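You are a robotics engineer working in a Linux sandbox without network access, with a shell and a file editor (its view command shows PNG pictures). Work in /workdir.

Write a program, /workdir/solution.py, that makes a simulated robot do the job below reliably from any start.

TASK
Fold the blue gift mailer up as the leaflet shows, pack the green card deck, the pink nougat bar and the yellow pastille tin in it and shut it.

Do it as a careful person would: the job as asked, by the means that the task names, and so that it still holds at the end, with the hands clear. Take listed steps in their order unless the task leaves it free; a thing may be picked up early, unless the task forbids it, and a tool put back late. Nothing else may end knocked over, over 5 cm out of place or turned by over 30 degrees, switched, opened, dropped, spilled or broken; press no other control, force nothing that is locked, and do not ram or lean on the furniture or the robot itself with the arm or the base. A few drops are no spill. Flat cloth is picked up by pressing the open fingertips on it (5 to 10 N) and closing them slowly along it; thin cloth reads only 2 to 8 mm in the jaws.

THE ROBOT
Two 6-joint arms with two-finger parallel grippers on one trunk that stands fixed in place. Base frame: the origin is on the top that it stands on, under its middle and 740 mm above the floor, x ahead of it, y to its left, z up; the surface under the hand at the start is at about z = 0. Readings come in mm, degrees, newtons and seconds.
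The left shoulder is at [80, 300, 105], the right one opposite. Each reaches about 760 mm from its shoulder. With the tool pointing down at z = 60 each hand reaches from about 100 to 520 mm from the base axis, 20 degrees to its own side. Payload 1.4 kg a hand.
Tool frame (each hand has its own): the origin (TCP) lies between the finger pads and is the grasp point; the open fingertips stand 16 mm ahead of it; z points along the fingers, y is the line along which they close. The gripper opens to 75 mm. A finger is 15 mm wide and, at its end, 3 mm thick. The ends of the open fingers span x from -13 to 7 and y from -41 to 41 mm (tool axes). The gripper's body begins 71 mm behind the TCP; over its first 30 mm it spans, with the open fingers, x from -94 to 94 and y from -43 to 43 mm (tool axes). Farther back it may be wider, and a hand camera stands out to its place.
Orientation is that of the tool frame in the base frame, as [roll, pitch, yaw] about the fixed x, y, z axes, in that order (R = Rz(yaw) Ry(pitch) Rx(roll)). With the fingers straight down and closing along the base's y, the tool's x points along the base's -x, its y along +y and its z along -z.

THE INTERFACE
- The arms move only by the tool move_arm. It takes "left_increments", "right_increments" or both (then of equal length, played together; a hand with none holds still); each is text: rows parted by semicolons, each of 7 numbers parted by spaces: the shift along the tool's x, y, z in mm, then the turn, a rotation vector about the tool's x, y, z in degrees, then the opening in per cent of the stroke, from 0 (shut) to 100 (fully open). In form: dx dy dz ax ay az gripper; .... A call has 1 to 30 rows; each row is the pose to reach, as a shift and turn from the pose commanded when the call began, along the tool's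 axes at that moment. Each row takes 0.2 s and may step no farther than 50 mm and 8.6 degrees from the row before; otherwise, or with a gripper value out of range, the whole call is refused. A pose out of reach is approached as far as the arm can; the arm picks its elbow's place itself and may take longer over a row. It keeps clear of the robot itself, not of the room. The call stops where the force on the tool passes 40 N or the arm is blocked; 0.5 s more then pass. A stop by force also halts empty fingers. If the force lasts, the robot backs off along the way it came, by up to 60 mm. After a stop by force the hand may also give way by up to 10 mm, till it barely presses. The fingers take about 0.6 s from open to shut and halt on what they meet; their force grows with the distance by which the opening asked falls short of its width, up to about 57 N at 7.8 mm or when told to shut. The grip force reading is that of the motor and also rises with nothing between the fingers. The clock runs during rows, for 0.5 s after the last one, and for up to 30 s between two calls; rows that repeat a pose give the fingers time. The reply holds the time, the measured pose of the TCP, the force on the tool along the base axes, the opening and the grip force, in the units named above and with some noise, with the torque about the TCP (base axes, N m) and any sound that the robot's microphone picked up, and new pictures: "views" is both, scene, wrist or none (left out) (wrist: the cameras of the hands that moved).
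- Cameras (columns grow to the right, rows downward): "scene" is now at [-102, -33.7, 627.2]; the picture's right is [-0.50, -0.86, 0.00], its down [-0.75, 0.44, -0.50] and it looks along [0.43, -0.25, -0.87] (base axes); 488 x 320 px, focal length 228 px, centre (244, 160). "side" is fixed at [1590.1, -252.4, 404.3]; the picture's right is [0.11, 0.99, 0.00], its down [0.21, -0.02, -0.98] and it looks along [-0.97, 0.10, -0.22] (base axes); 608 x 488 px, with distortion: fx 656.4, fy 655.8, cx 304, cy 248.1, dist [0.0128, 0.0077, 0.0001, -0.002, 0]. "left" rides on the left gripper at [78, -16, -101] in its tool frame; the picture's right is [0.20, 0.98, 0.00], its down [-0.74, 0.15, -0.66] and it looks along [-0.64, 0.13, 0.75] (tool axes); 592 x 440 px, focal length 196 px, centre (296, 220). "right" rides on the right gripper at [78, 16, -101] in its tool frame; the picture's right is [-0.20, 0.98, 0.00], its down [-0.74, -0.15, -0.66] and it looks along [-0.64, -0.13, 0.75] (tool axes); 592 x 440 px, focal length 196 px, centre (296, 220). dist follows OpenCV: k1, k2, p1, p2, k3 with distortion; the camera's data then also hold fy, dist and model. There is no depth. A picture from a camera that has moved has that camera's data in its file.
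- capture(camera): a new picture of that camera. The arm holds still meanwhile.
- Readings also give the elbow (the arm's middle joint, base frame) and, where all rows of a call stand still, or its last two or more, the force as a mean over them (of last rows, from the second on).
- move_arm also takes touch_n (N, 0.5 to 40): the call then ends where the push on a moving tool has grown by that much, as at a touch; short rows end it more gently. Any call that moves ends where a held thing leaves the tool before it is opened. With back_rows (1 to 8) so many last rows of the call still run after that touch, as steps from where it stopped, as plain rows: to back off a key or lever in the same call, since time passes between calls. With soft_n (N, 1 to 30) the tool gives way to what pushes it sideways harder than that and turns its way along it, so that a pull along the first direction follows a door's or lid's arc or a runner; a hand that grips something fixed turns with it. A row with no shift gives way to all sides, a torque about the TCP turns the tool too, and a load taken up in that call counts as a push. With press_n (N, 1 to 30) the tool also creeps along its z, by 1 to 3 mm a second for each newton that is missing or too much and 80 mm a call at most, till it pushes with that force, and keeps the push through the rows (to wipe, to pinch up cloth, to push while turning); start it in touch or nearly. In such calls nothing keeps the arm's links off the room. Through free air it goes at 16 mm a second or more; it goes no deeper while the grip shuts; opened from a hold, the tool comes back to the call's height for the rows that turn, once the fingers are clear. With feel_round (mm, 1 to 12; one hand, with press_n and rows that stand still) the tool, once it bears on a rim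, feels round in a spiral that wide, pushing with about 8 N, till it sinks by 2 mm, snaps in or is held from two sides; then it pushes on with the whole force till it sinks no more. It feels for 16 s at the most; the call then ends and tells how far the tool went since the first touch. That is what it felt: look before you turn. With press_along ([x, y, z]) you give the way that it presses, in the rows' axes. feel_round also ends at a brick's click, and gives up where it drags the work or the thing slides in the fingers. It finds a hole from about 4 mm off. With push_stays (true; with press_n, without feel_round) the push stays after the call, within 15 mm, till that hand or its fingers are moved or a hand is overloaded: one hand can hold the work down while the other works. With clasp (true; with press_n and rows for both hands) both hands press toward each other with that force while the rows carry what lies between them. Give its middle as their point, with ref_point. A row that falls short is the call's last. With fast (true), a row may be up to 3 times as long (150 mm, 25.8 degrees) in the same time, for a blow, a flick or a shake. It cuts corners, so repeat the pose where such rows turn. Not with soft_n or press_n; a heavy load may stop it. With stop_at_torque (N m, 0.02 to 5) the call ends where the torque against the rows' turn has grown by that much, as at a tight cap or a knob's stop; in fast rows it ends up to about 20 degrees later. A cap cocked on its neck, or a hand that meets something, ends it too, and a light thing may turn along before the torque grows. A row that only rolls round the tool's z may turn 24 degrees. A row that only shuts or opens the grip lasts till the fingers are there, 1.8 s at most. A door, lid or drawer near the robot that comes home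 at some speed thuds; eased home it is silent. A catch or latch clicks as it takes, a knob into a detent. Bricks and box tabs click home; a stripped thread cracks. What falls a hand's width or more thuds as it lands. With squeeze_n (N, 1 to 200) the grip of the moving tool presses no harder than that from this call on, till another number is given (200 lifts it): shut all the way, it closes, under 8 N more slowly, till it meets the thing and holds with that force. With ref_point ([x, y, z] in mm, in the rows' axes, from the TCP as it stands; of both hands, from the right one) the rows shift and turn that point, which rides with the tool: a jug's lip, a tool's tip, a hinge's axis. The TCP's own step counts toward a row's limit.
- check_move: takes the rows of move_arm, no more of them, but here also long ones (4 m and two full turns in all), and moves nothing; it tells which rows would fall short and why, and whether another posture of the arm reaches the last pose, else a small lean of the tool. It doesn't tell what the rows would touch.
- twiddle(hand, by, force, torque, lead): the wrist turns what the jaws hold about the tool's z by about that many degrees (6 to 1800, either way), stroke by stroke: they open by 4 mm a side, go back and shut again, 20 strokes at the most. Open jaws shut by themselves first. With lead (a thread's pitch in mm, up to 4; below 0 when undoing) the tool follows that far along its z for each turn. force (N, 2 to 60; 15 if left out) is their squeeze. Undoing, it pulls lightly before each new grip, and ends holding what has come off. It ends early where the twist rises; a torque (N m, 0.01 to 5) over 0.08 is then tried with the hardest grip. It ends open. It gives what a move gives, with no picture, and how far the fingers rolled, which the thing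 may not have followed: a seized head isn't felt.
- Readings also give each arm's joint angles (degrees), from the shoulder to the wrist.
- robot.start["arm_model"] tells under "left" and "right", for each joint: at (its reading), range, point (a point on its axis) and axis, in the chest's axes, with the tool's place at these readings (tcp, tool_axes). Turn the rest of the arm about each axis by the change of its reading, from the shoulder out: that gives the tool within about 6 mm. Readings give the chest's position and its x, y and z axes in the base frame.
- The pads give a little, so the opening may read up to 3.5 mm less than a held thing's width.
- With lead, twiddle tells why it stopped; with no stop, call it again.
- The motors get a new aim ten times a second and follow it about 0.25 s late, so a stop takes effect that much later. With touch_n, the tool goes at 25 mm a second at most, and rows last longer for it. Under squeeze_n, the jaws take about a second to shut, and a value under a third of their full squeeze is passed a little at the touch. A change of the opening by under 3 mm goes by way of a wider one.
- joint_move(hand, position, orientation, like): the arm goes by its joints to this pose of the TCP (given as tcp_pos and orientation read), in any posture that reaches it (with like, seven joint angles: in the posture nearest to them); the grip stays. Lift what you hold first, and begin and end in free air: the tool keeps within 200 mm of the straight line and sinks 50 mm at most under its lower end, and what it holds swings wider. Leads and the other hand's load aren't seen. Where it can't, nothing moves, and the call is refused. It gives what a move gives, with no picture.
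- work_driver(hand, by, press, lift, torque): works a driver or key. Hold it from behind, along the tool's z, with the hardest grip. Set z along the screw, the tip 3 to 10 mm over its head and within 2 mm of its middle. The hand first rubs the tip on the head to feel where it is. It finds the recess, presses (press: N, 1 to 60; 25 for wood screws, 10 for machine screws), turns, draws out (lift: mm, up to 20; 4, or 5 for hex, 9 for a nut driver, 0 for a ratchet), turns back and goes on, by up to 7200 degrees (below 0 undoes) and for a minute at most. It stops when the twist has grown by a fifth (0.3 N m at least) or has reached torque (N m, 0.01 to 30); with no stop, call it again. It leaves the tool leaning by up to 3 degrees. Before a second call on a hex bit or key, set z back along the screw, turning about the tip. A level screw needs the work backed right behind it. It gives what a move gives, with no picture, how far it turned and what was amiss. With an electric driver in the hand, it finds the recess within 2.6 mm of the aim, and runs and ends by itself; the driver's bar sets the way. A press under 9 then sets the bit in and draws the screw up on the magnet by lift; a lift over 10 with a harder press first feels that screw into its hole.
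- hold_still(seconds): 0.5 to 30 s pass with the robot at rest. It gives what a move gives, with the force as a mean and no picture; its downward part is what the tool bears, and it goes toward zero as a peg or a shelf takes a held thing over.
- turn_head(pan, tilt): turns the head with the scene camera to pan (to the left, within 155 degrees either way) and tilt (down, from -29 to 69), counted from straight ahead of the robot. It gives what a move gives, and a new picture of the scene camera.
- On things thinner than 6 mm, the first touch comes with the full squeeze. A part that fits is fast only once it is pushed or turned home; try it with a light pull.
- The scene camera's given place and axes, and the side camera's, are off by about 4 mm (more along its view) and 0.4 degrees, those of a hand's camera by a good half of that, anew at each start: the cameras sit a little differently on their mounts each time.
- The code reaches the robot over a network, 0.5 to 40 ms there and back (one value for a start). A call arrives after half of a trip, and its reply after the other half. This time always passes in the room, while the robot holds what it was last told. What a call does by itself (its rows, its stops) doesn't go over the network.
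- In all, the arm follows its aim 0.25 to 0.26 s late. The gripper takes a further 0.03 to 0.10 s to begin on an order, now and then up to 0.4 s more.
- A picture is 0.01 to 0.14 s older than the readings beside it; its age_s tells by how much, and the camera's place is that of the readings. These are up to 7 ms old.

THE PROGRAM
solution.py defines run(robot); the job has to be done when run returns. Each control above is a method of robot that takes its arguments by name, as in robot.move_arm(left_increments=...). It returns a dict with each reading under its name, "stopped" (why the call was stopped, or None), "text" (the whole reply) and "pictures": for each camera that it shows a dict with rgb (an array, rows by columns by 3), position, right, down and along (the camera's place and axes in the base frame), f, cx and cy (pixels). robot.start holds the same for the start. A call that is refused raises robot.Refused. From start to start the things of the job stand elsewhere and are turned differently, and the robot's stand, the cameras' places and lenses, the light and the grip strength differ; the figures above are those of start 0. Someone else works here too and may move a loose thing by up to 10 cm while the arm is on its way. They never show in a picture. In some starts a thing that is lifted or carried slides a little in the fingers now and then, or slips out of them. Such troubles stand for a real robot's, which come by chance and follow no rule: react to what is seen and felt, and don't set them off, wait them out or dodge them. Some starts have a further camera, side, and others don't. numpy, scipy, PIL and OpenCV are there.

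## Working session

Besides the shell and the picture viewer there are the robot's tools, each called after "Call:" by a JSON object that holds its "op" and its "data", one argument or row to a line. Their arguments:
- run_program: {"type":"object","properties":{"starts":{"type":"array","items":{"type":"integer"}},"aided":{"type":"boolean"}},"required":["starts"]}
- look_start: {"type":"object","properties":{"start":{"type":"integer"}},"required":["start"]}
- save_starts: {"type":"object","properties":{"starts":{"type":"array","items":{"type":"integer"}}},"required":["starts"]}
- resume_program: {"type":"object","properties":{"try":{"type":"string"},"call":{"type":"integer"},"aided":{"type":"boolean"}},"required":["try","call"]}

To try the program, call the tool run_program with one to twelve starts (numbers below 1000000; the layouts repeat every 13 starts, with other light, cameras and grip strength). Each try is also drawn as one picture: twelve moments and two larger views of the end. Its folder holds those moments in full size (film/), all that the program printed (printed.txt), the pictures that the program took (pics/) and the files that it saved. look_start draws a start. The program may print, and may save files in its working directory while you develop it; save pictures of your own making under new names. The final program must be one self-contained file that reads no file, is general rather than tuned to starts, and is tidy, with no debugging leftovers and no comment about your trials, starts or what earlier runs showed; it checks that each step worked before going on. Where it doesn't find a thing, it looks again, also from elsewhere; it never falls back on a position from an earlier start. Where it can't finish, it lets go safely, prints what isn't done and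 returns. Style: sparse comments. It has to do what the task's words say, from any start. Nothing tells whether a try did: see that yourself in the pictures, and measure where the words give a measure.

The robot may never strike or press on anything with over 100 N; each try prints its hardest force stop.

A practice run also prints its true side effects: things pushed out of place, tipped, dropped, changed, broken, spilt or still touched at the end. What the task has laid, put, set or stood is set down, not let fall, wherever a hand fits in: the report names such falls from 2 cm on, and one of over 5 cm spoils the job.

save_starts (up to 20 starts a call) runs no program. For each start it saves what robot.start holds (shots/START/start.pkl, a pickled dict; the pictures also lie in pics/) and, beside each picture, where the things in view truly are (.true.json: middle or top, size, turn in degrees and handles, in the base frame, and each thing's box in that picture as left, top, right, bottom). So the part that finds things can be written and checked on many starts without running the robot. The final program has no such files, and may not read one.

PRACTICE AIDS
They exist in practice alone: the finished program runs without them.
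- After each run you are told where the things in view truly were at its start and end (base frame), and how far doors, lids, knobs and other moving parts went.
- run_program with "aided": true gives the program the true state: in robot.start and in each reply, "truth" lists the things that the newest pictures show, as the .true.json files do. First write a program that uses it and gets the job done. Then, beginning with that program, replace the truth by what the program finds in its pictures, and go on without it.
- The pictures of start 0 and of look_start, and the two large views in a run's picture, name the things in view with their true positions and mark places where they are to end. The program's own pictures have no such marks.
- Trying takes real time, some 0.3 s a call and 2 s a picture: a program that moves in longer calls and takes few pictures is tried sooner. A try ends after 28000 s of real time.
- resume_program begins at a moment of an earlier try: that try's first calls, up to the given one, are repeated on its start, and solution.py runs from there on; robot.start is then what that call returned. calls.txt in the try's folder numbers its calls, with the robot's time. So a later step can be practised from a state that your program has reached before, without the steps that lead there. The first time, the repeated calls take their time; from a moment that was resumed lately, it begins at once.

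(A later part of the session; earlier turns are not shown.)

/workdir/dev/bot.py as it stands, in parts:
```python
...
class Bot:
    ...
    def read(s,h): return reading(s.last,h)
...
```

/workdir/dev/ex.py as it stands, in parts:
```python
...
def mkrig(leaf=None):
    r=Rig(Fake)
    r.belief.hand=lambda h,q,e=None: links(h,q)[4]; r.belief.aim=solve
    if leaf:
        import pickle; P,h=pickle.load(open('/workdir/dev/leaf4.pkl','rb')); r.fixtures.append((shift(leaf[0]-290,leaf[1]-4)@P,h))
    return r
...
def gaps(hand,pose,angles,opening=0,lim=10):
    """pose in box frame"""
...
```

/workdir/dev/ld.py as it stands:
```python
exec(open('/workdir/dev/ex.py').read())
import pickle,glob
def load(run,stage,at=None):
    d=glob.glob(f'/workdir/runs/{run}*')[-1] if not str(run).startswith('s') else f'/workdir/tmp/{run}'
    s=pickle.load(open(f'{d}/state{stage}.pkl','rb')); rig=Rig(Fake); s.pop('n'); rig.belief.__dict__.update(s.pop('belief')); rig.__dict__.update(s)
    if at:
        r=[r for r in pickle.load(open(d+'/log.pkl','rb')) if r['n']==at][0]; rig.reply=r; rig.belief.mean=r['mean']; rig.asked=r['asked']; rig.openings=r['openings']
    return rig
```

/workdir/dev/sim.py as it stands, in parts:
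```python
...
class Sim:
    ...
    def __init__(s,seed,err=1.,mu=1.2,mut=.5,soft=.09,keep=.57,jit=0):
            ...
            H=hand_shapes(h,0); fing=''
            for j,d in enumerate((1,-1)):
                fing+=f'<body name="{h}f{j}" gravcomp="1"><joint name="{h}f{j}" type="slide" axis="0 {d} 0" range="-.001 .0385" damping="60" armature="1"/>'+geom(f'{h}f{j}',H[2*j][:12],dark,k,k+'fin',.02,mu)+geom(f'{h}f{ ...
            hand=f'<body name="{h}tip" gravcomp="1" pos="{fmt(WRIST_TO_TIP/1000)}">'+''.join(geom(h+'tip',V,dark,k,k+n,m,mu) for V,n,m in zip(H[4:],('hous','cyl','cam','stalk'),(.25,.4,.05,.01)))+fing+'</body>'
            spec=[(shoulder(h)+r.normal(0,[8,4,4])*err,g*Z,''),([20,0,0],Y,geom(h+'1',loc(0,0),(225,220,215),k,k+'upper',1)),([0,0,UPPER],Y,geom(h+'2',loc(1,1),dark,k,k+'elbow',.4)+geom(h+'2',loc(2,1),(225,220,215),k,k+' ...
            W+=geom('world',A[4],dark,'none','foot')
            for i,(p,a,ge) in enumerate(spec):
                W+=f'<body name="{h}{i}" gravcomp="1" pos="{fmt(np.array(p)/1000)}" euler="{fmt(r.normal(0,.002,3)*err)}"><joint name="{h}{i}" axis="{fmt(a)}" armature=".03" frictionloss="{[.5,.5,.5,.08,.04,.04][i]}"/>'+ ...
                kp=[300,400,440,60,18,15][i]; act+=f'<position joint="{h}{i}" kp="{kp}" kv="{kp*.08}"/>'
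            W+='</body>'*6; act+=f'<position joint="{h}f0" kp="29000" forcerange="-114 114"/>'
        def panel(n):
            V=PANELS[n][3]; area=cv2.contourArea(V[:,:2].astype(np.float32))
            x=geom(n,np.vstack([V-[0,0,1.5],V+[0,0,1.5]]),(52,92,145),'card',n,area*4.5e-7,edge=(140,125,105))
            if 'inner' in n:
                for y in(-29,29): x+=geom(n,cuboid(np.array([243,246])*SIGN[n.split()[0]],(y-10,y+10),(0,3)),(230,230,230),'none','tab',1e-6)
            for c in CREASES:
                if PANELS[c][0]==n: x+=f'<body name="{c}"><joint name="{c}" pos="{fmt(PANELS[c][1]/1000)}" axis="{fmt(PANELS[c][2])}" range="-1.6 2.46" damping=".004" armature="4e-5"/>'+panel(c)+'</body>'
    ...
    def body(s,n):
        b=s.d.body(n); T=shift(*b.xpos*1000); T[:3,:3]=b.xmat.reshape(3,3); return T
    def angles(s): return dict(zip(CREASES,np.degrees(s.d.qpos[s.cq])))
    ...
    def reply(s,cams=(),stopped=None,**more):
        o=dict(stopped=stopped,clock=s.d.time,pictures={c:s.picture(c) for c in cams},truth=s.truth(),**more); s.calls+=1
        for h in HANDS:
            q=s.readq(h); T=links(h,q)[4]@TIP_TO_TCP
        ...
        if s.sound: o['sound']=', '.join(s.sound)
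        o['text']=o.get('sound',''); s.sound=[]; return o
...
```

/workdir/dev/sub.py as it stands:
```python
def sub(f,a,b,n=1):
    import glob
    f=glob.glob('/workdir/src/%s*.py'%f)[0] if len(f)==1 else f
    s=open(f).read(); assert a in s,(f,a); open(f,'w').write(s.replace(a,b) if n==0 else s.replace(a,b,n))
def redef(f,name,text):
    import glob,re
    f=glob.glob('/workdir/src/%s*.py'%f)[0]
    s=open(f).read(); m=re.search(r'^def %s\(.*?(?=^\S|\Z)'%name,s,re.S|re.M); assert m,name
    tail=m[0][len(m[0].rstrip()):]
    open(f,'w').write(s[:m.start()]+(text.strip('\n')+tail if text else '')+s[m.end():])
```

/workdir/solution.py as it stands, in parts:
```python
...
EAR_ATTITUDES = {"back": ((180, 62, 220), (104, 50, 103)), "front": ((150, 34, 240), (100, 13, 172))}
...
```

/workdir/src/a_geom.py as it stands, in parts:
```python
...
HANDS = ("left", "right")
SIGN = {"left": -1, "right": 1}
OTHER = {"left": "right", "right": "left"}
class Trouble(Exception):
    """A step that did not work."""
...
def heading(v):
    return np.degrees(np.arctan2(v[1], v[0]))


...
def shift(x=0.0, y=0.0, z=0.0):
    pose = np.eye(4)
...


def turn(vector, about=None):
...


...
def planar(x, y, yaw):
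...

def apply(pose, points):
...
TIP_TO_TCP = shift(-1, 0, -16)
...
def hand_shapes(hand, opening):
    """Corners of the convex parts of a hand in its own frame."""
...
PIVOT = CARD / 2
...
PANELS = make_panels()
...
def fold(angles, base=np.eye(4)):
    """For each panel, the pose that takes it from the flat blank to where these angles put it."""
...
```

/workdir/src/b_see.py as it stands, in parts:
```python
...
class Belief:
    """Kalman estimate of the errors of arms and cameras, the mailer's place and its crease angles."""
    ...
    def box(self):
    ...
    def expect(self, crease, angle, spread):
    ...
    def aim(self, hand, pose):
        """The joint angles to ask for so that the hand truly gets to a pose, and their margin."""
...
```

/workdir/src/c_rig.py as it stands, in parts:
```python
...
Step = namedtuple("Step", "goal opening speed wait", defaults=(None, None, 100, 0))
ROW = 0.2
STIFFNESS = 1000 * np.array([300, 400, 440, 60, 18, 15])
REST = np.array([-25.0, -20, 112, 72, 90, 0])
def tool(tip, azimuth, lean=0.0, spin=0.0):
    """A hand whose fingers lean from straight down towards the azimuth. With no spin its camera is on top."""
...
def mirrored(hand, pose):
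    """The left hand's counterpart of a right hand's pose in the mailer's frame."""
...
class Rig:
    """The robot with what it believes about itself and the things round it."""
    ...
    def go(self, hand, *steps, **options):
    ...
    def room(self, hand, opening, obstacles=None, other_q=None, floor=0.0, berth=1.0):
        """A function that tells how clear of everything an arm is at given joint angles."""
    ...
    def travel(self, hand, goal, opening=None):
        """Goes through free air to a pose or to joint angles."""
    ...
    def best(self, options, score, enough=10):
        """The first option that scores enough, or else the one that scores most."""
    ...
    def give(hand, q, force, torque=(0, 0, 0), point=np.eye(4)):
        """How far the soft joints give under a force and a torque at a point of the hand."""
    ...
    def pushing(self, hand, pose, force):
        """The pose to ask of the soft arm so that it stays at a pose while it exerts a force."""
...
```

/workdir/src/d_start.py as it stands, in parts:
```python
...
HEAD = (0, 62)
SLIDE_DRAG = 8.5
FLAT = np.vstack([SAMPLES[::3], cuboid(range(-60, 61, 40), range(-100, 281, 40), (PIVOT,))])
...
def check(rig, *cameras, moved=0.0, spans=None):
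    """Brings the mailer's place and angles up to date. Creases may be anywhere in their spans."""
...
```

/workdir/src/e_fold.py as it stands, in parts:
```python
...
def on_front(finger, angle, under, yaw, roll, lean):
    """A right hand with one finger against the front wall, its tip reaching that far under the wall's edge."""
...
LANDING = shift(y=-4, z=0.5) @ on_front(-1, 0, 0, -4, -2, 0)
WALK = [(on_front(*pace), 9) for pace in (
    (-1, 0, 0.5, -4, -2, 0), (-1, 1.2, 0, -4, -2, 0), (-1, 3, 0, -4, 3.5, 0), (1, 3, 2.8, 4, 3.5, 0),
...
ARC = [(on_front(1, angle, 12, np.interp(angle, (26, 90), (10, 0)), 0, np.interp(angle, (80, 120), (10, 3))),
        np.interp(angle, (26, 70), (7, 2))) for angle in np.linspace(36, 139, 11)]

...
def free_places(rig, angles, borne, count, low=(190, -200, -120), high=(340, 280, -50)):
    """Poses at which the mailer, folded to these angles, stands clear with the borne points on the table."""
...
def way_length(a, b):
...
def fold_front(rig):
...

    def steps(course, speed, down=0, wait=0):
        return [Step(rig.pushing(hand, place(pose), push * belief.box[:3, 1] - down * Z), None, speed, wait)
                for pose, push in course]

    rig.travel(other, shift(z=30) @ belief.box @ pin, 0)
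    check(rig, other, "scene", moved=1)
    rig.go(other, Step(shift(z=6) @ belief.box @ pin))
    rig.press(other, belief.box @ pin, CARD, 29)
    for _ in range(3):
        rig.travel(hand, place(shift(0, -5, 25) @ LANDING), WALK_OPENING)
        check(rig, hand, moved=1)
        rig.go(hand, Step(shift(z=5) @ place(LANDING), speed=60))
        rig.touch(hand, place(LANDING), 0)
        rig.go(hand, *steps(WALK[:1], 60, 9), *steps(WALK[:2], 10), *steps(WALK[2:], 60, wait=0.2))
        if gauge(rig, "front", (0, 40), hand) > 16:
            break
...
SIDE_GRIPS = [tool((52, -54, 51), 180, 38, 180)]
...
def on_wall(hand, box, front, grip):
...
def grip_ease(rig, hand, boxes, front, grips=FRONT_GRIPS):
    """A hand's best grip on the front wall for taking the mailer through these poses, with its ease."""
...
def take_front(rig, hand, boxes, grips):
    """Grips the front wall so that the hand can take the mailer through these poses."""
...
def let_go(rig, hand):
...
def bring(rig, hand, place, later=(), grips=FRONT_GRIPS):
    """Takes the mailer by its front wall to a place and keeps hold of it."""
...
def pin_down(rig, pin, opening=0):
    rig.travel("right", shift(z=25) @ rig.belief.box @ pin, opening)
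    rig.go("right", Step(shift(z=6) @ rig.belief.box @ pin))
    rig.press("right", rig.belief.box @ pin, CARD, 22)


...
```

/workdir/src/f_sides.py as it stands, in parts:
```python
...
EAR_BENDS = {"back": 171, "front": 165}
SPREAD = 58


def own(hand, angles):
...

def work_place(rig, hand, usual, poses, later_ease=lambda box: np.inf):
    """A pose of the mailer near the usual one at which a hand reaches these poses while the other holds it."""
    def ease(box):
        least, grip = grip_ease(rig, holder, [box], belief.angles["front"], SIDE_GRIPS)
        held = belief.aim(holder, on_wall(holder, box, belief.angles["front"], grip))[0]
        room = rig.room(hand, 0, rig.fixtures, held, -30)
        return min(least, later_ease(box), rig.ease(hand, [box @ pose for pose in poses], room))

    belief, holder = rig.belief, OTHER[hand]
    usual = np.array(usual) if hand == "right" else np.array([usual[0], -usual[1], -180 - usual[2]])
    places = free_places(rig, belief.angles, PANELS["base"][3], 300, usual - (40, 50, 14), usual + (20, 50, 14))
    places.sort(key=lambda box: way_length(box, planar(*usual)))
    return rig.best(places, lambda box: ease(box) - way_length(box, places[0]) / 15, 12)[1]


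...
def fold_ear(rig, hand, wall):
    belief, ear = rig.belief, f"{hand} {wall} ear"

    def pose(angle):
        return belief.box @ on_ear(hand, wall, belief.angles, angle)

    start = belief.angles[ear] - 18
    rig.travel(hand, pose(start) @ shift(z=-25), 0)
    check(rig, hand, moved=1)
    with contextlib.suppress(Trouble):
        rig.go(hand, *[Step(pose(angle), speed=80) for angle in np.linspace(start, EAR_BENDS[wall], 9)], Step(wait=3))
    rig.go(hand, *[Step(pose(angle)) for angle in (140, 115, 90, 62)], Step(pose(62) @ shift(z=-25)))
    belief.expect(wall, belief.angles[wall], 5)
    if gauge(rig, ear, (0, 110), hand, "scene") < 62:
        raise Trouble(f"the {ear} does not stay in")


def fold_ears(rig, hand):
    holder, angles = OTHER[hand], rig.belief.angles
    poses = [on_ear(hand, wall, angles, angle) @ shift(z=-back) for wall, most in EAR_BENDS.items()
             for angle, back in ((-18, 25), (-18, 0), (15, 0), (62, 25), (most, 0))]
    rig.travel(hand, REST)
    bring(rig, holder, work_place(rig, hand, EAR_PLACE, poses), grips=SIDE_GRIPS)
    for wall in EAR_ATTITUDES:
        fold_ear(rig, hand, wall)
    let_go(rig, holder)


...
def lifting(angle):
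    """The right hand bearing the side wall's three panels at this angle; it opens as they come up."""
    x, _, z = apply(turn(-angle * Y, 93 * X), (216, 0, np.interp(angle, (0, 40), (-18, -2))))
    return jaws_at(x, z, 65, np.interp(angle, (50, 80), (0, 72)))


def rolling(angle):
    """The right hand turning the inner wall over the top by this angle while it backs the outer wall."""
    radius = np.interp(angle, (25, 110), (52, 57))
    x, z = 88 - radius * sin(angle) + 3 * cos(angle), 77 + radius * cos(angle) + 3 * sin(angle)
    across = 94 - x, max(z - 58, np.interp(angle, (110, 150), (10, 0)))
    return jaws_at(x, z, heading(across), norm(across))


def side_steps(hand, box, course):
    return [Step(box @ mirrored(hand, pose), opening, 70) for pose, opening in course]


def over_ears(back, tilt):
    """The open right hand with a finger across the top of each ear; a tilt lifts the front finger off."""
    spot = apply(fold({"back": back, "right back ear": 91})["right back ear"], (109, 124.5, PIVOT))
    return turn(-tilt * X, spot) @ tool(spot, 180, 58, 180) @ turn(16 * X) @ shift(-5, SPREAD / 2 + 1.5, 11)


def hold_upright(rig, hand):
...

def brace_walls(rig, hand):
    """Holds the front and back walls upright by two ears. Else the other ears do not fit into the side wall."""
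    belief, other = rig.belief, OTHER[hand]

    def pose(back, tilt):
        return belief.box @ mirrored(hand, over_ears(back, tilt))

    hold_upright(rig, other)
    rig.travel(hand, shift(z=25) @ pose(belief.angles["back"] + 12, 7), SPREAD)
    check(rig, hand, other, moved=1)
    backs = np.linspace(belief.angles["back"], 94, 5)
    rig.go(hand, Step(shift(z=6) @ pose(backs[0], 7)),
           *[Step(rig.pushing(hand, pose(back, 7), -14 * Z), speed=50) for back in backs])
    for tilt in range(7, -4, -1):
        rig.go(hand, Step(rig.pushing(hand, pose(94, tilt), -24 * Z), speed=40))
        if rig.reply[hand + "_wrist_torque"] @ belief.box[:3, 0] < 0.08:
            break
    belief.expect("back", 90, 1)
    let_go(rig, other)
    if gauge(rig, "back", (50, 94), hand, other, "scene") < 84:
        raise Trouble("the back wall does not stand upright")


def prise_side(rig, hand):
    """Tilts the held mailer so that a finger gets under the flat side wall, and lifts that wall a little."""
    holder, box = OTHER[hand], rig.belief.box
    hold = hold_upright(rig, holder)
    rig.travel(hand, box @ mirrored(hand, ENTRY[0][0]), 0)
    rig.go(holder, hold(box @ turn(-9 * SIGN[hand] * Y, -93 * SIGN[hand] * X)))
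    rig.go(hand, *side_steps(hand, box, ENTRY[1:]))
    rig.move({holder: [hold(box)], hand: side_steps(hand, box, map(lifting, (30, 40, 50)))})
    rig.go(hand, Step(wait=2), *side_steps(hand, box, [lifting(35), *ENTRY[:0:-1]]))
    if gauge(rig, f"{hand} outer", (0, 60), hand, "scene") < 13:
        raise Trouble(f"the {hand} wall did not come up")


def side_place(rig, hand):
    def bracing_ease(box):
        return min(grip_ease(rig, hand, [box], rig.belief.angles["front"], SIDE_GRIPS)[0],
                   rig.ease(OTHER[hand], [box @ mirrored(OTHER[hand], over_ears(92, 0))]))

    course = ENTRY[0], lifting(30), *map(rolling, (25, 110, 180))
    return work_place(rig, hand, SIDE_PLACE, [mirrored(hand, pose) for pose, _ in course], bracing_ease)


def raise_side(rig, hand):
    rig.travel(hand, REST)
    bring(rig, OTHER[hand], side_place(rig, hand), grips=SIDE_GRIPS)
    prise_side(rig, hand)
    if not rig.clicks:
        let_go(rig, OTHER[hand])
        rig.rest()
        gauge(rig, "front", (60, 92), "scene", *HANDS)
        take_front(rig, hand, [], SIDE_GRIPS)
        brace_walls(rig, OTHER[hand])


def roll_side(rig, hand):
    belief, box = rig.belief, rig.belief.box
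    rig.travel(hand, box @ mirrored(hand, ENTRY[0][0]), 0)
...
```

Call:
{"op": "resume_program", "data": {
  "try": "046_start3",
  "call": 221,
  "aided": true
}}

```text
start 3: the program ran to its end; ended at 418 s after 2 calls; force stops 0; side effects: gift box left front ear is still touched; gift box left back ear is still touched; gift box right inner is still touched; picture: runs/047_start3/film.png
truly, at the start (base frame, mm): blue gift mailer middle [184.0, 52.0, 2.0], turned -112.0 degrees; green card deck middle [422.0, 190.0, 8.0], turned 55.0 degrees; blue gift mailer inside top [188.0, 50.0, 3.0], turned -112.0 degrees; pink nougat bar middle [229.0, -412.0, 8.0], turned 85.0 degrees; yellow pastille tin middle [254.0, -214.0, 8.0], turned 125.0 degrees; mailer leaflet middle [428.0, -342.0, 133.0], turned -94.0 degrees; blue gift mailer left inner wall middle [262.0, 246.0, 2.0], turned to 0.0 degrees (shut 90.0, open 0.0); blue gift mailer left wall top middle [248.0, 209.0, 2.0], turned to 0.0 degrees (shut 90.0, open 0.0); blue gift mailer right lid wing middle [309.0, -116.0, 2.0], turned to 0.0 degrees (shut 90.0, open 0.0); blue gift mailer left back ear middle [309.0, 124.0, 2.0], turned to 0.0 degrees (shut 90.0, open 0.0); blue gift mailer left outer wall middle [233.0, 172.0, 2.0], turned to -0.0 degrees (shut 90.0, open 0.0); blue gift mailer left lid wing middle [391.0, 86.0, 2.0], turned to 0.0 degrees (shut 90.0, open 0.0); blue gift mailer right back ear middle [224.0, -87.0, 2.0], turned to 0.0 degrees (shut 90.0, open 0.0); blue gift mailer right inner wall middle [106.0, -142.0, 2.0], turned to 0.0 degrees (shut 90.0, open 0.0); blue gift mailer right wall top middle [121.0, -106.0, 2.0], turned to 0.0 degrees (shut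 90.0, open 0.0); blue gift mailer left front ear middle [144.0, 191.0, 2.0], turned to -0.0 degrees (shut 90.0, open 0.0)
truly, at the end (base frame, mm): blue gift mailer middle [233.0, 14.0, 2.0], turned -86.0 degrees; green card deck middle [424.0, 365.0, 8.0], turned 120.0 degrees; blue gift mailer inside top [237.0, 14.0, 3.0], turned -86.0 degrees; pink nougat bar middle [229.0, -412.0, 8.0], turned 85.0 degrees; yellow pastille tin middle [73.0, -467.0, 8.0], turned 0.0 degrees; blue gift mailer right inner wall middle [247.0, -188.0, 41.0], turned to 1.1 degrees (shut 90.0, open 0.0); blue gift mailer left back ear middle [262.0, 116.0, 38.0], turned to 64.7 degrees (shut 90.0, open 0.0); blue gift mailer left front ear middle [199.0, 102.0, 36.0], turned to 89.1 degrees (shut 90.0, open 0.0); blue gift mailer right wall top middle [244.0, -151.0, 27.0], turned to 1.1 degrees (shut 90.0, open 0.0); blue gift mailer left lid wing middle [284.0, 125.0, 127.0], turned to 16.3 degrees (shut 90.0, open 0.0); blue gift mailer left outer wall middle [225.0, 143.0, 2.0], turned to 0.1 degrees (shut 90.0, open 0.0); blue gift mailer right outer wall middle [242.0, -114.0, 14.0], turned to 19.3 degrees (shut 90.0, open 0.0); blue gift mailer back wall middle [291.0, 17.0, 38.0], turned to 85.0 degrees (shut 90.0, open 0.0); blue gift mailer left wall top middle [222.0, 183.0, 2.0], turned to -0.0 degrees (shut 90.0, open 0.0); blue gift mailer front wall middle [181.0, 10.0, 38.0], turned to 92.0 degrees (shut 90.0, open 0.0); blue gift mailer lid middle [299.0, 18.0, 127.0], turned to -0.6 degrees (shut 90.0, open 0.0)
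truly, parts that move: blue gift mailer left inner wall turns from 90 (shut) to 0 (open) degrees: 0 at the start, 0 to 0.1 on the way, 0.1 at the end; blue gift mailer left wall top turns from 90 (shut) to 0 (open) degrees: 0 at the start, -0.1 to 0 on the way, -0 at the end; blue gift mailer right lid wing turns from 90 (shut) to 0 (open) degrees: 0 at the start, 0 to 0.8 on the way, 0.8 at the end; blue gift mailer left back ear turns from 90 (shut) to 0 (open) degrees: 0 at the start, 0 to 83.2 on the way, 64.7 at the end; blue gift mailer left outer wall turns from 90 (shut) to 0 (open) degrees: -0 at the start, -0 to 8.5 on the way, 0.1 at the end; blue gift mailer left lid wing turns from 90 (shut) to 0 (open) degrees: 0 at the start, 0 to 21.6 on the way, 16.3 at the end; blue gift mailer right back ear turns from 90 (shut) to 0 (open) degrees: 0 at the start, 0 to 92.8 on the way, 92.6 at the end; blue gift mailer right inner wall turns from 90 (shut) to 0 (open) degrees: 0 at the start, 0 to 6.5 on the way, 1.1 at the end
failed
```

```bash
cd /workdir; ./so 047 7 190 190 | grep -v "fit .* [lr] [01]" | grep -v "work_place\|side_place"
```

```text
== 7 roll the right wall
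> roll_side right call 221 t411
 m 222 t416 r d[-1 1 1] F[1 1 1] o0.0 | 233 14 2 -86 0 F92 B85 lfe89 lbe65 lw16
 !! 223 right row 8 (row 8: meet the robot's body; short by 9.0 mm and 0.0 degrees)
 m 223 t418 r d[10 -103 -60] F[1 0 -2] o0.0 | 233 14 2 -86 0 ro19
FAILED ['run:1845', '<lambda>:1767', 'roll_side:1743', 'go:816', 'move:809'] Trouble('a move ended early: out of reach')
end t418.4 {} box [234. 19.1 -86.6] err [1. 5.1 -0.6] z2 t0 F 91/92 B 90/85 lfe 85/89 lbe 85/65 lw 1/16 rfe 96/nan rbe 95/nan ro 21/19
items ([424.0, 365.0, 8.0], 120.0, 0) ([229.0, -412.0, 8.0], 85.0, 0) ([73.0, -467.0, 8.0], 0.0, 0)
```

```bash
cd /workdir; cat > tmp/q.py <<'E'
exec(open('/workdir/dev/ld.py').read())
rig=mkrig()
A={'front':91,'back':91,**{f'{h} {w} ear':91 for h in HANDS for w in EAR_ATTITUDES}}
for sl in (((70,170),(21,5)),((70,190),(21,-5)),((70,190),(21,-12)),((70,190),(21,-20))):
  def jaws_at(x, z, lean, opening):
    return tool((x, -17, z), 180, lean, -90) @ turn(-np.interp(x,*sl) * Y) @ shift(y=-opening / 2), opening
  ENTRY = [jaws_at(x, z, 65, 0) for x, z in ((268, 32), (255, 17), (218, 17), (214, 32))]
  C=[*ENTRY,*map(lifting,(30,45,60,75,90)),*map(rolling,(30,))]
  print(sl,[min([(v,k) for k,v in gaps('right',P,A,o,30).items() if k.split('-')[1] in('front','back','lid','tuck','rw')],default='') for P,o in C[5:]], 'z%d'%apply(ENTRY[1][0],np.vstack(hand_shapes('right',0)))[:,2].min())
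  for p in ((220,20,-85),(234,19,-87),(240,30,-92),(236,28,-80)): print('   ',p,[int(rig.ease('right',[planar(*p)@P],rig.room('right',o,rig.fixtures,REST,-30))) for P,o in C])
E
python tmp/q.py
```

```text
((70, 170), (21, 5)) ['', '', '', (28, 'heel-rw'), (13, 'heel-rw')] z11
    (220, 20, -85) [14, 10, -11, -12, -14, -2, 4, 14, 27, 18]
    (234, 19, -87) [14, 12, -6, -6, -6, 6, 9, 18, 28, 19]
    (240, 30, -92) [-36, -45, -45, -43, -34, -5, 11, 31, 19, 14]
    (236, 28, -80) [24, 36, 43, 51, 49, 46, 40, 36, 44, 32]
((70, 190), (21, -5)) ['', '', '', (25, 'heel-rw'), (13, 'heel-rw')] z8
    (220, 20, -85) [16, 27, 30, 30, 16, 11, 14, 13, 30, 18]
    (234, 19, -87) [17, 29, 32, 32, 22, 20, 18, 18, 30, 19]
    (240, 30, -92) [8, 0, -9, -9, -7, 10, 12, 31, 21, 14]
    (236, 28, -80) [7, 18, 34, 30, 26, 30, 47, 40, 47, 32]
((70, 190), (21, -12)) ['', '', '', (23, 'heel-rw'), (13, 'heel-rw')] z2
    (220, 20, -85) [7, 18, 32, 27, 21, 23, 26, 15, 33, 18]
    (234, 19, -87) [8, 19, 33, 29, 23, 26, 29, 20, 33, 19]
    (240, 30, -92) [20, 25, 20, 19, 11, 18, 18, 29, 23, 14]
    (236, 28, -80) [-2, 6, 20, 16, 11, 14, 41, 45, 51, 32]
((70, 190), (21, -20)) ['', '', (26, 'fin-rw'), (21, 'heel-rw'), (13, 'heel-rw')] z-3
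    (220, 20, -85) [-1, 7, 18, 14, 8, 9, 34, 19, 36, 18]
    (234, 19, -87) [0, 8, 19, 15, 9, 10, 38, 24, 36, 19]
    (240, 30, -92) [10, 20, 29, 29, 23, 28, 28, 28, 26, 14]
    (236, 28, -80) [-13, -5, 4, 1, -4, -2, 24, 46, 53, 32]
```

```bash
cd /workdir; grep -n "wrist_torque" dev/sim.py | cut -c1-600; python - <<'E'
import pickle
for r in pickle.load(open('/workdir/runs/046_start3/log.pkl','rb')):
    if r['n'] in (213,214,215,216,217,221): print(r['n'],r['left_contact_force'],r['left_wrist_torque'])
E
sed -n 60,140p dev/sim.py | cut -c1-260
```

```text
157:              h+'_wrist_torque':[0,0,0],h+'_contact_force':(s.F[h]+s.rng.normal(0,1.2,3)).round(1).tolist(),h+'_opening':max(0,round(float(s.d.joint(h+'f0').qpos[0]+s.d.joint(h+'f1').qpos[0])*1000,1))})
213 [1.2, -0.3, 1.0] [-0.01, 0.03, -0.03]
214 [1.8, -0.3, 4.4] [0.04, -0.21, 0.0]
215 [-1.2, -0.9, 7.3] [0.1, -0.22, 0.05]
216 [-0.5, 0.3, 9.4] [0.13, -0.23, 0.06]
217 [1.2, 0.3, 8.7] [0.07, -0.02, -0.03]
221 [0.9, -0.4, 8.6] [0.1, -0.04, -0.02]
        W+=free('base',L['blue gift mailer'],panel('base'))
        for (n,z),col,m in zip(ITEMS.items(),((25,100,60),(215,135,155),(215,175,50)),(.09,.07,.05)):
            W+=free(n,L[n],geom(n,cuboid((-.5,.5),(-.5,.5),(0,1))*z,col,'card',n.split()[-1],m)+geom(n,cuboid((-.4,.4),(-.3,.3),(.9,1.02))*z,(225,222,210),'none','label',1e-5))
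        ex=''.join(f'<exclude body1="{h} outer" body2="{h} inner"/>' for h in HANDS); eq=''.join(f'<joint joint1="{h}f0" joint2="{h}f1" solref=".004 1"/>' for h in HANDS)
        s.m=m=mujoco.MjModel.from_xml_string(f'<mujoco><compiler angle="radian" boundinertia="1e-9"/><option timestep=".002" integrator="implicitfast" cone="elliptic" impratio="10" noslip_iterations="2"><flag multiccd="enable"/></option><default><geom solref="
        s.d=d=mujoco.MjData(m); s.names=[m.geom(i).name.split('#')[0] for i in range(m.ngeom)]
        s.qi={h:[m.joint(f'{h}{i}').qposadr[0] for i in range(6)] for h in HANDS}; s.cj=[m.joint(c).id for c in CREASES]; s.cq=m.jnt_qposadr[s.cj]; s.cd=m.jnt_dofadr[s.cj]
        s.wid=np.array([np.ptp(PANELS[c][3]@abs(PANELS[c][2])) for c in CREASES])/100; s.rest=np.zeros(16); s.peak=np.zeros(16); s.lock={h:False for h in HANDS}
        s.cmd={};s.q={};s.g={};s.qf={};s.gf={}
        for h in HANDS:
            T=shift(*st[h+'_tcp_pos']); T[:3,:3]=Rotation.from_euler('xyz',st[h+'_orientation'],degrees=True).as_matrix(); s.cmd[h]=T; s.q[h]=solve(h,T@inv(TIP_TO_TCP))[0]; s.qf[h]=s.q[h].copy(); s.g[h]=s.gf[h]=75.
            d.qpos[s.qi[h]]=s.rad(h,s.q[h]); d.joint(h+'f0').qpos=d.joint(h+'f1').qpos=.0375
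        s.head=list(st['head pan, tilt']); s.f=st['pictures']['scene']['f']; s.herr=shift(*r.normal(0,[2,2,4])*err)@turn(r.normal(0,.25,3)*err)
        s.F={h:np.zeros(3) for h in HANDS}; s.hits={}; s.sound=[]; s.calls=0; s.npic=0; s.frames=[]; s.film=None; s.worst=0
        mujoco.mj_forward(m,d); s.run(.3); s.start=s.reply(['scene','left','right'])
    def rad(s,h,q): return np.radians(q-[0,0,0,0,90,0]+s.E[h]['dq'])
    def readq(s,h): return np.degrees(s.d.qpos[s.qi[h]])+[0,0,0,0,90,0]-s.E[h]['dq']
    def body(s,n):
        b=s.d.body(n); T=shift(*b.xpos*1000); T[:3,:3]=b.xmat.reshape(3,3); return T
    def angles(s): return dict(zip(CREASES,np.degrees(s.d.qpos[s.cq])))
    def tick(s):
        m,d=s.m,s.d; th=d.qpos[s.cq]; s.peak=np.maximum(s.peak,abs(th)); y=.1
        k=np.where(s.peak<y,.5,np.maximum(s.soft,.5*y/np.maximum(y,y+(s.peak-y)*.6)))
        lo=np.sign(th)*np.maximum(abs(th)-y,0)*.49; s.rest=np.where(th>0,np.maximum(s.rest,lo-(s.rest<0)*.5),np.minimum(s.rest,lo+(s.rest>0)*.5))
        s.rest+=np.where((s.peak>y)&(s.keep*th>s.rest),s.keep*th-s.rest,0)*.02/1.5
        for c,j in zip(CREASES,s.cj):
            if 'ear' in c: m.jnt_range[j,1]=2.95
        m.jnt_stiffness[s.cj]=k*s.wid; m.qpos_spring[s.cq]=s.rest; m.dof_frictionloss[s.cd]=.002*s.wid
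        for h in HANDS:
            b=d.body(h+' inner'); Ti=s.body(h+' inner'); B=s.body('base'); p=apply(inv(B)@Ti,[SIGN[h]*243.5,0,1.5])
            if not s.lock[h] and abs(abs(p[0])-86.4)<2.5 and p[2]<6.5: s.lock[h]=True; s.sound.append('a click')
            if s.lock[h]:
                for c in('outer','top','inner'): i=CREASES.index(f'{h} {c}'); m.jnt_stiffness[s.cj[i]]=3; m.qpos_spring[s.cq[i]]=np.pi/2
        for i,h in enumerate(HANDS):
            s.qf[h]+=(s.q[h]-s.qf[h])*.2; s.gf[h]+=np.clip(s.g[h]-s.gf[h],-2.5,2.5)
            d.ctrl[7*i:7*i+6]=s.rad(h,s.qf[h]); d.ctrl[7*i+6]=(s.gf[h]-(6 if s.gf[h]<.1 else 0))/2000
        mujoco.mj_step(m,d,10)
        f=np.zeros(6); F={'L':np.zeros(3),'R':np.zeros(3)}; tot={}
        for i,(a,b) in enumerate(d.contact.geom):
            a,b=s.names[a],s.names[b]
            if a[0] in 'LR' or b[0] in 'LR' or 'leaflet' in(a,b) or 'mast' in(a,b):
                mujoco.mj_contactForce(m,d,i,f); w=d.contact.frame[i].reshape(3,3).T@f[:3]; key='-'.join(sorted((a,b))); tot[key]=tot.get(key,0)+w*(1 if a<b else -1)
                if a[0] in F: F[a[0]]-=w
                if b[0] in F: F[b[0]]+=w
        for k,w in tot.items(): s.hits[k]=max(s.hits.get(k,0),norm(w))
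        for h in HANDS: s.F[h]+=(F[h[0].upper()]-s.F[h])*.4
        if s.film and d.time>=s.film[0]: s.film[0]+=s.film[1]; s.frames.append((d.time,d.qpos.copy()))
    def run(s,t,to=None,limit=None):
        a={h:s.q[h].copy() for h in to or {}}; n=max(1,round(t/.02))
        for i in range(n):
            for h in a: s.q[h]=a[h]+(to[h]-a[h])*(i+1)/n
            s.tick()
            for h in limit or {}:
                if norm(s.F[h])>40 or norm(s.F[h]-limit[h][0])>limit[h][1]: s.worst=max(s.worst,norm(s.F[h])); return h
    def camera(s,c):
        if c=='scene':
            pan,tilt=s.head; T=shift(-160,0,660)@turn(pan*Z)@shift(67,0,-33)@turn(tilt*Y); T[:3,:3]=T[:3,:3]@np.array([-Y,-Z,X]).T; return T,T@s.herr,s.f,488,320
        g=SIGN[c]; M=shift(77,16*g,-117); M[:3,:3]=Rotation.from_matrix(np.array([[-.2*g,.98,0],[-.74,-.15*g,-.66],[-.64,-.13*g,.75]]).T).as_matrix()
        return links(c,s.readq(c))[4]@M,s.body(c+'tip')@M@s.E[c]['cam'],195.9,592,440
    def draw(s,T,f,w,h,skip='',k=2):
        f,w,h=f*k,w*k,h*k; im=np.full((h,w,3),(130,95,60),np.uint8); zb=np.zeros((h,w),np.float32); V=inv(T); light=V[:3,:3]@np.array([.3,.4,.87])
        U=((np.arange(w)-w/2+.5)/f).astype(np.float32); Vv=((np.arange(h)-h/2+.5)/f).astype(np.float32)
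        for body,F,col,edge,name in s.G:
            if name in skip: continue
            M=V@s.body(body); R,t=M[:3,:3],M[:3,3]
            for P,n0 in F:
                n=R@n0; dd=n@(R@P[0]+t)
                if dd>-1e-3: continue
                P=P@R.T+t; z=P[:,2]-8
                if z.max()<0: continue
                if z.min()<0:
                    o=[]
                    for i in range(len(P)):
                        if z[i-1]*z[i]<0: o.append(P[i-1]+(P[i]-P[i-1])*z[i-1]/(z[i-1]-z[i]))
                        if z[i]>=0: o.append(P[i])
                    P=np.array(o)
                u=P[:,:2]/P[:,2:]*f+[w/2-.5,h/2-.5]; x0,y0=np.maximum(np.ceil(u.min(0)),0).astype(int); x1,y1=np.minimum(u.max(0)+1,[w,h]).astype(int)
                if x1<=x0 or y1<=y0: continue
                a=u; b=np.roll(u,-1,0); ys=np.arange(y0,y1)[:,None]; tt=(ys-a[:,1])/(b[:,1]-a[:,1]+1e-9); xs=a[:,0]+tt*(b[:,0]-a[:,0]); ok=(tt>=0)&(tt<=1); xx=np.arange(x0,x1)
                mk=(xx>=np.where(ok,xs,1e9).min(1)[:,None])&(xx<=np.where(ok,xs,-1e9).max(1)[:,None])
                q=(n/dd).astype(np.float32); iz=q[0]*U[x0:x1]+(q[1]*Vv[y0:y1]+q[2])[:,None]; Zs=zb[y0:y1,x0:x1]; mk&=iz>Zs; Zs[mk]=iz[mk]
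```

```bash
cd /workdir; cat > tmp/q.py <<'E'
exec(open('/workdir/dev/ld.py').read())
import pickle
D=[]
for f in glob.glob('/workdir/runs/0[2-4]*/log.pkl'):
    try: L=pickle.load(open(f,'rb'))
    except Exception: continue
    for r in L:
        if not isinstance(r,dict) or 'asked' not in r or r.get('stopped') or any('reach' in k for k in r): continue
        for h in HANDS:
            q=np.delete(r[h+'_joint angles'],2); g=Rig.give(h,q,np.array(r[h+'_contact_force']),r[h+'_wrist_torque'],TIP_TO_TCP); D.append(np.r_[g,q-r['asked'][h]])
D=np.array(D); D=D[abs(D[:,6:]).max(1)<15]; print(len(D))
for j in range(6):
    g,d=D[:,j],D[:,6+j]; o=np.argsort(d); b=np.unique(np.r_[0,4,10,20,40,80,len(o)//2,len(o)-80,len(o)-40,len(o)-20,len(o)-10,len(o)-4,len(o)])
    print(j+1,' '.join('%.1f/%.1f'%(np.median(g[o[a:c]]),np.median(d[o[a:c]])) for a,c in zip(b,b[1:])))
E
python tmp/q.py
```

```text
2142
1 -0.0/-0.9 0.0/-0.6 0.0/-0.6 -0.0/-0.5 -0.0/-0.4 -0.0/-0.1 -0.0/0.1 0.0/0.4 0.0/0.5 -0.0/0.5 0.5/0.6 0.2/0.8
2 -1.4/-1.6 -1.4/-1.5 -1.4/-1.5 -1.5/-1.5 -1.4/-1.5 -0.0/-0.4 0.0/0.0 0.0/0.5 -0.0/0.6 -0.0/0.9 -0.0/1.1 -0.0/2.3
3 -0.1/-1.5 -0.7/-1.1 -0.7/-1.0 -0.7/-1.0 -0.7/-1.0 -0.1/-0.3 -0.0/0.1 0.1/0.4 0.0/0.5 -0.0/0.6 0.0/0.7 0.0/1.0
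4 -1.5/-5.8 -1.4/-5.2 -0.4/-3.1 -0.3/-2.9 -0.3/-1.9 -0.0/-0.3 0.0/0.2 0.2/1.1 0.5/1.5 0.3/2.1 1.1/3.1 1.0/3.8
5 -6.2/-9.1 -6.9/-9.1 -6.6/-9.0 -6.0/-8.4 -6.1/-8.4 -0.3/-0.4 0.1/0.1 0.6/0.7 0.6/1.1 0.8/1.3 2.0/3.3 2.4/4.1
6 -0.1/-1.2 -0.3/-0.9 -0.3/-0.8 -0.1/-0.8 -0.1/-0.6 -0.0/-0.1 0.1/0.3 1.7/2.3 1.7/2.6 0.1/3.0 -0.0/4.9 -0.2/5.6
```

```bash
cd /workdir; cat > tmp/q.py <<'E'
exec(open('/workdir/dev/ld.py').read())
import pickle
for f in sorted(glob.glob('/workdir/runs/0[2-4]*/log.pkl')):
    try: L=pickle.load(open(f,'rb'))
    except Exception: continue
    last=None;n=0
    for r in L:
        if not isinstance(r,dict) or 'asked' not in r or r.get('stopped') or any('reach' in k for k in r) or r.get('pictures'): continue
        for h in HANDS:
            q=np.delete(r[h+'_joint angles'],2); g=Rig.give(h,q,np.array(r[h+'_contact_force']),r[h+'_wrist_torque'],TIP_TO_TCP); d=q-r['asked'][h]
            if 1.8<abs(d[3])<15 and (last is None or abs(last-d).max()>.6) and n<5: n+=1; last=d; print(f[14:24],r['n'],h[0],q.round().astype(int),'g',g[3:],'d',d[3:],r[h+'_contact_force'],r[h+'_joint angles'][2])
E
python tmp/q.py | sed 's/  */ /g'; grep -n "" runs/027_start3/out.txt | grep -i "slide\|fold_front" | cut -c1-100
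```

```text
027_start3 61 l [ 17 12 115 38 88 2] g [-0.9 -1.6 0.5] d [-2.7 -2.5 0.6] [2.2, -3.2, 6.2] 0.0
027_start3 61 r [ 63 8 119 46 90 -4] g [ 1. -0.7 0.1] d [ 2.6 -1.1 0.4] [-2.6, -3.1, 5.6] 0.0
027_start3 79 l [ 17 12 115 38 88 3] g [-0.6 -1.9 0.6] d [-2.7 -3. 1.1] [1.1, -3.2, 8.0] 0.0
027_start3 79 r [ 54 -1 130 49 90 -4] g [ 0.5 -0.8 0.3] d [ 1.9 -1.3 0.4] [-2.1, 0.0, 6.6] 0.0
027_start3 96 l [ 17 12 115 38 88 3] g [-0.9 -3. 1.1] d [-2.8 -2.9 1.2] [1.5, -5.8, 10.3] 0.0
028_start3 138 r [ 46 10 130 16 69 53] g [-0.4 -5.5 1.1] d [-2.9 -7.3 1.8] [-1.8, -5.9, 21.9] 0.0
029_start3 62 r [54 26 95 52 90 -3] g [-0.1 -1.2 0.5] d [ 2.4 -1.8 0.9] [-1.0, 2.3, 6.6] 0.0
029_start3 78 l [12 38 76 50 88 2] g [ 0.1 -2.1 0.7] d [-2.2 -2.9 1. ] [-1.9, -3.1, 7.3] 0.0
033_start3 157 r [49 43 77 45 68 40] g [-0.4 -4.9 1.1] d [-1.9 -7.8 2. ] [1.8, -3.2, 22.0] 0.0
034_start3 53 l [-10 -1 129 40 89 1] g [ 0.8 -1.7 0.7] d [ 2.8 -2. 0.4] [-2.5, -3.4, 6.2] 0.0
034_start3 53 r [38 43 68 63 90 -2] g [1.4 0.3 0. ] d [ 3.3 0.6 -0. ] [-4.1, -3.5, 5.2] 0.0
034_start3 67 l [-10 -1 129 41 88 2] g [ 0.4 -1.4 0.5] d [ 3.6 -2.5 0.5] [-1.0, -2.4, 8.3] 0.0
034_start3 67 r [ 56 5 123 47 90 -3] g [ 1. -0.3 0.1] d [ 4.4 -0.2 0.2] [-2.3, -2.8, 6.6] 0.0
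034_start3 81 l [-10 -1 129 41 88 2] g [ 0.4 -2. 0.7] d [ 3.5 -3. 0.7] [-0.9, -3.5, 11.3] 0.0
035_start3 53 r [30 46 63 60 92 -2] g [-0.5 -0.4 0. ] d [ 2.1 -1.2 0.7] [1.5, 2.1, 7.3] 0.0
035_start3 68 r [ 39 4 124 44 90 -3] g [ 1.2 -0. 0.1] d [ 3. -0.4 0. ] [-3.7, -2.9, 8.7] 0.0
045_start3 213 l [ 36 -41 156 10 60 -22] g [-0.5 -0.1 -0.5] d [-1.9 0. -0.8] [0.8, -1.2, 1.6] 0.0
045_start3 214 l [ 39 -45 161 5 66 -21] g [-1.2 -0.8 1. ] d [-5.2 -1.6 0.7] [0.6, -1.0, 7.8] 0.0
046_start3 214 l [ 36 -40 157 9 61 -22] g [-1.1 0.4 -1. ] d [-3.4 0.2 -0.9] [1.8, -0.3, 4.4] 0.0
046_start3 215 l [ 35 -40 157 9 61 -23] g [-1.2 -1.2 -0.5] d [-5.1 -1.3 -1.4] [-1.2, -0.9, 7.3] 0.0
046_start3 217 l [ 37 -42 159 7 63 -22] g [-1.5 -0.3 -0.5] d [-5.8 -0.7 -0.6] [1.2, 0.3, 8.7] 0.0
047_start3 222 l [ 37 -42 159 7 63 -22] g [-1.5 -0.3 -0.6] d [-5.8 -0.7 -0.5] [0.6, 0.7, 9.2] 0.0
24:> slide [180. 100.   0. -90.] call 30 t49
78:> fold_front call 100 t148
120:FAILED ['run:1662', 'raise_front:1321', 'fold_front:1306', 'go:800', 'move:796'] Trouble('a move
```

```bash
cd /workdir; grep "fold_front\|done" runs/035_start3/out.txt | cut -c1-60; cat > tmp/q.py <<'E'
exec(open('/workdir/dev/ld.py').read())
import pickle
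B=Belief()
for r in pickle.load(open('/workdir/runs/035_start3/log.pkl','rb')):
    if 70<r['n']<100 and not r.get('pictures'):
        o=[]
        for h in HANDS:
            q=np.delete(r[h+'_joint angles'],2); d=q-r['asked'][h]
            if abs(d).max()>1.2: o+=[h[0],q.round().astype(int)[[0,4]],d[3:],r[h+'_contact_force']]
        if o: print(r['n'],*o)
E
python tmp/q.py | sed 's/  */ /g'
```

```text
> fold_front call 72 t128
== done 1 call 96 t177 cpu11
== done 2 call 122 t222 cpu2
== done 3 call 140 t251 cpu1
79 l [21 60] [ 0.8 -1.7 0.4] [-1.4, 2.0, 8.2]
80 l [21 60] [ 1.1 -8.3 2.1] [0.9, 2.0, 23.7]
81 l [21 60] [ 1. -9. 2.3] [1.9, 0.1, 23.4]
82 l [21 60] [ 1. -9.1 2.3] [1.5, 0.1, 23.6]
84 l [21 60] [ 1. -9.1 2.3] [0.0, -0.4, 24.0]
85 l [21 60] [ 1. -9.1 2.3] [1.4, 0.1, 23.9]
86 l [21 60] [ 0.8 -9. 2.5] [0.7, 1.0, 22.9] r [ 84 100] [-0.2 -4.6 1. ] [-5.7, 3.1, -0.8]
87 l [21 60] [ 0.8 -9. 2.6] [1.3, 0.1, 22.8] r [ 83 100] [-0.2 -4.3 1.2] [-5.0, -2.7, -1.9]
89 l [21 60] [ 0.6 -9. 2.7] [1.4, -0.6, 24.3] r [63 93] [ 0.5 -1.5 -0. ] [-3.0, 0.9, 2.3]
90 l [21 60] [ 0.6 -9. 2.7] [1.7, 1.6, 22.9]
```

```bash
cd /workdir; cat > tmp/e.py <<'E'
exec(open('/workdir/dev/sub.py').read())
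sub('c','[300, 400, 440, 60, 18, 15]','[300, 400, 440, 17, 14, 12]')
sub('d','SLIDE_DRAG = 8.5','SLIDE_DRAG = 5.0')
sub('e','(on_front(*pace), 9)','(on_front(*pace), 7)')
sub('e','(26, 70), (7, 2)','(26, 70), (5.5, 1.5)')
sub('e','CARD, 29)','CARD, 24)')
sub('e','CARD, 22)','CARD, 18)')
redef('f','work_place','''def work_place(rig, hand, usual, poses, later_ease=lambda box: np.inf):
    """A pose of the mailer near the usual one at which a hand reaches its poses while the other holds it."""
    def ease(box):
        least, grip = grip_ease(rig, holder, [box], belief.angles["front"], SIDE_GRIPS)
        held = belief.aim(holder, on_wall(holder, box, belief.angles["front"], grip))[0]
        return min(least, later_ease(box), rig.ease(hand, poses(box), rig.room(hand, 0, rig.fixtures, held, -30)))

    belief, holder = rig.belief, OTHER[hand]
    usual = np.array(usual) if hand == "right" else np.array([usual[0], -usual[1], -180 - usual[2]])
    places = free_places(rig, belief.angles, PANELS["base"][3], 300, usual - (40, 50, 14), usual + (20, 50, 14))
    places.sort(key=lambda box: way_length(box, planar(*usual)))
    return rig.best(places, lambda box: ease(box) - way_length(box, places[0]) / 15, 12)[1]
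''')
sub('f','EAR_PLACE, poses)','EAR_PLACE, lambda box: box @ poses)')
redef('f','jaws_at','''def at_side(hand, box, x, z, lean=65, opening=0):
    """The step that brings a hand's inner fingertip to this place beside the mailer."""
    azimuth = 180 + np.interp(x, (110, 190), (0, 12 - SIGN[hand] * heading(box[:, 1])))
    pose = tool((x, -17, z), azimuth, lean, -90) @ turn(np.interp(x, (70, 170), (-21, -5)) * Y)
    return Step(box @ mirrored(hand, pose @ shift(y=-opening / 2)), opening, 70)
''')
sub('f','''ENTRY = [jaws_at(x, z, 65, 0) for x, z in ((268, 32), (255, 17), (218, 17), (214, 32))]


''','')
sub('f','SPREAD = 58\n','SPREAD = 58\nENTRY = [(266, 32), (255, 17), (218, 17), (214, 32)]\n')
sub('f','return jaws_at(x, z, 65, np.interp(angle, (50, 80), (0, 72)))','return x, z, 65, np.interp(angle, (50, 80), (0, 72))')
sub('f','return jaws_at(x, z, heading(across), norm(across))','return x, z, heading(across), norm(across)')
sub('f','[Step(box @ mirrored(hand, pose), opening, 70) for pose, opening in course]','[at_side(hand, box, *place) for place in course]')
s=open('/workdir/src/f_sides.py').read().replace('box @ mirrored(hand, ENTRY[0][0])','at_side(hand, box, *ENTRY[0]).goal'); open('/workdir/src/f_sides.py','w').write(s)
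sub('f','[mirrored(hand, pose) for pose, _ in course], bracing_ease)','lambda box: [at_side(hand, box, *c).goal for c in course], bracing_ease)')
redef('f','over_ears','''def over_ears(back, tilt, ear=91):
    """The open right hand with a finger across the top of each ear; a tilt lifts the front finger off."""
    spot = apply(fold({"back": back, "right back ear": ear})["right back ear"], (111, 124.5, PIVOT))
    return turn(-tilt * X, spot) @ tool(spot, 180, 58, 180) @ turn(16 * X) @ shift(-5, SPREAD / 2 + 1.5, 11)
''')
redef('f','brace_walls','''def brace_walls(rig, hand):
    """Holds the front and back walls upright by two ears. Else the other ears do not fit into the side wall."""
    belief, other = rig.belief, OTHER[hand]

    def pose(*state):
        return belief.box @ mirrored(hand, over_ears(*state))

    def pressed(force, *state):
        return Step(rig.pushing(hand, pose(*state), -force * Z - belief.box[:3, 1]), speed=50)

    hold_upright(rig, other)
    rig.travel(hand, shift(z=25) @ pose(max(85, belief.angles["back"] + 15), 7), SPREAD)
    check(rig, hand, other, moved=1)
    states = np.linspace((belief.angles["back"], 7, belief.angles[f"{hand} back ear"]), (93, 7, 98), 5)
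    rig.go(hand, Step(shift(z=8) @ pose(*states[0])), Step(pose(*states[0])), *[pressed(7, *state) for state in states])
    for tilt in range(7, -4, -1):
        rig.go(hand, pressed(13, 93, tilt, 98))
        if rig.reply[hand + "_wrist_torque"] @ belief.box[:3, 0] < 0.05:
            break
    let_go(rig, other)
    check(rig, hand, other, "scene", moved=2, spans={"front": (66, 94), "back": (50, 94)})
    if min(belief.angles["front"], belief.angles["back"]) < 81:
        raise Trouble("the front and back walls do not stand upright")
''')
redef('f','raise_side','''def raise_side(rig, hand):
    belief, holder = rig.belief, OTHER[hand]
    rig.travel(hand, REST)
    hold = bring(rig, holder, side_place(rig, hand), grips=SIDE_GRIPS)
    slack, front = hold(belief.box), belief.angles["front"]
    prise_side(rig, hand)
    if not rig.clicks:
        rig.go(holder, slack)
        belief.expect("front", front, 2)
        let_go(rig, holder)
        rig.travel(holder, REST)
        take_front(rig, hand, [], SIDE_GRIPS)
        brace_walls(rig, holder)
''')
sub('f','''    belief.expect(wall, belief.angles[wall], 5)
''','''    for crease in (wall, f"{hand} wing"):
        belief.expect(crease, belief.angles[crease], 5)
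''')
p='/workdir/dev/sim.py'; s=open(p).read()
s=s.replace('kp=[300,400,440,60,18,15][i]','kp=[300,400,440,17,14,12][i]').replace("h+'_wrist_torque':[0,0,0]","h+'_wrist_torque':(s.Tq[h[0].upper()]+s.rng.normal(0,.03,3)).round(2).tolist()")
s=s.replace("tot={}\n","tot={}; s.Tq={'L':np.zeros(3),'R':np.zeros(3)}; tcp={h[0].upper():(s.body(h+'tip')@TIP_TO_TCP)[:3,3]/1000 for h in HANDS}\n")
s=s.replace("F[a[0]]-=w\n","F[a[0]]-=w; s.Tq[a[0]]-=np.cross(d.contact.pos[i]-tcp[a[0]],w)\n").replace("F[b[0]]+=w\n","F[b[0]]+=w; s.Tq[b[0]]+=np.cross(d.contact.pos[i]-tcp[b[0]],w)\n")
open(p,'w').write(s)
E
python tmp/e.py; time ./rs 3 0 9 moves=1; ./so 3 6 200 150 | grep -A24 "> brace"; ./so 3 0 3 150
```

```text
failed
FAILED ['run:66', '<lambda>:10', 'fold_ears:66', 'fold_ear:56'] Trouble('the right back ear does not stay in')
end t292.5 {} box [201.9 27.1 -98.7] t1 l[-0.2 -3.3 1.4] r[-1.6 -2.5 0.4] F 73/76 B 79/71 L 30/41 lfe 88/89 lbe 67/68 lw 3/76 rbe 61/67 rw -1/77
items ([423.4, 389.7, 8.0], -0.3, 0) ([229.0, -412.0, 8.0], 85.0, 0) ([36.9, -469.6, 8.1], 0.0, 0)
real	1m36.841s
user	1m35.576s
sys	0m0.237s
```

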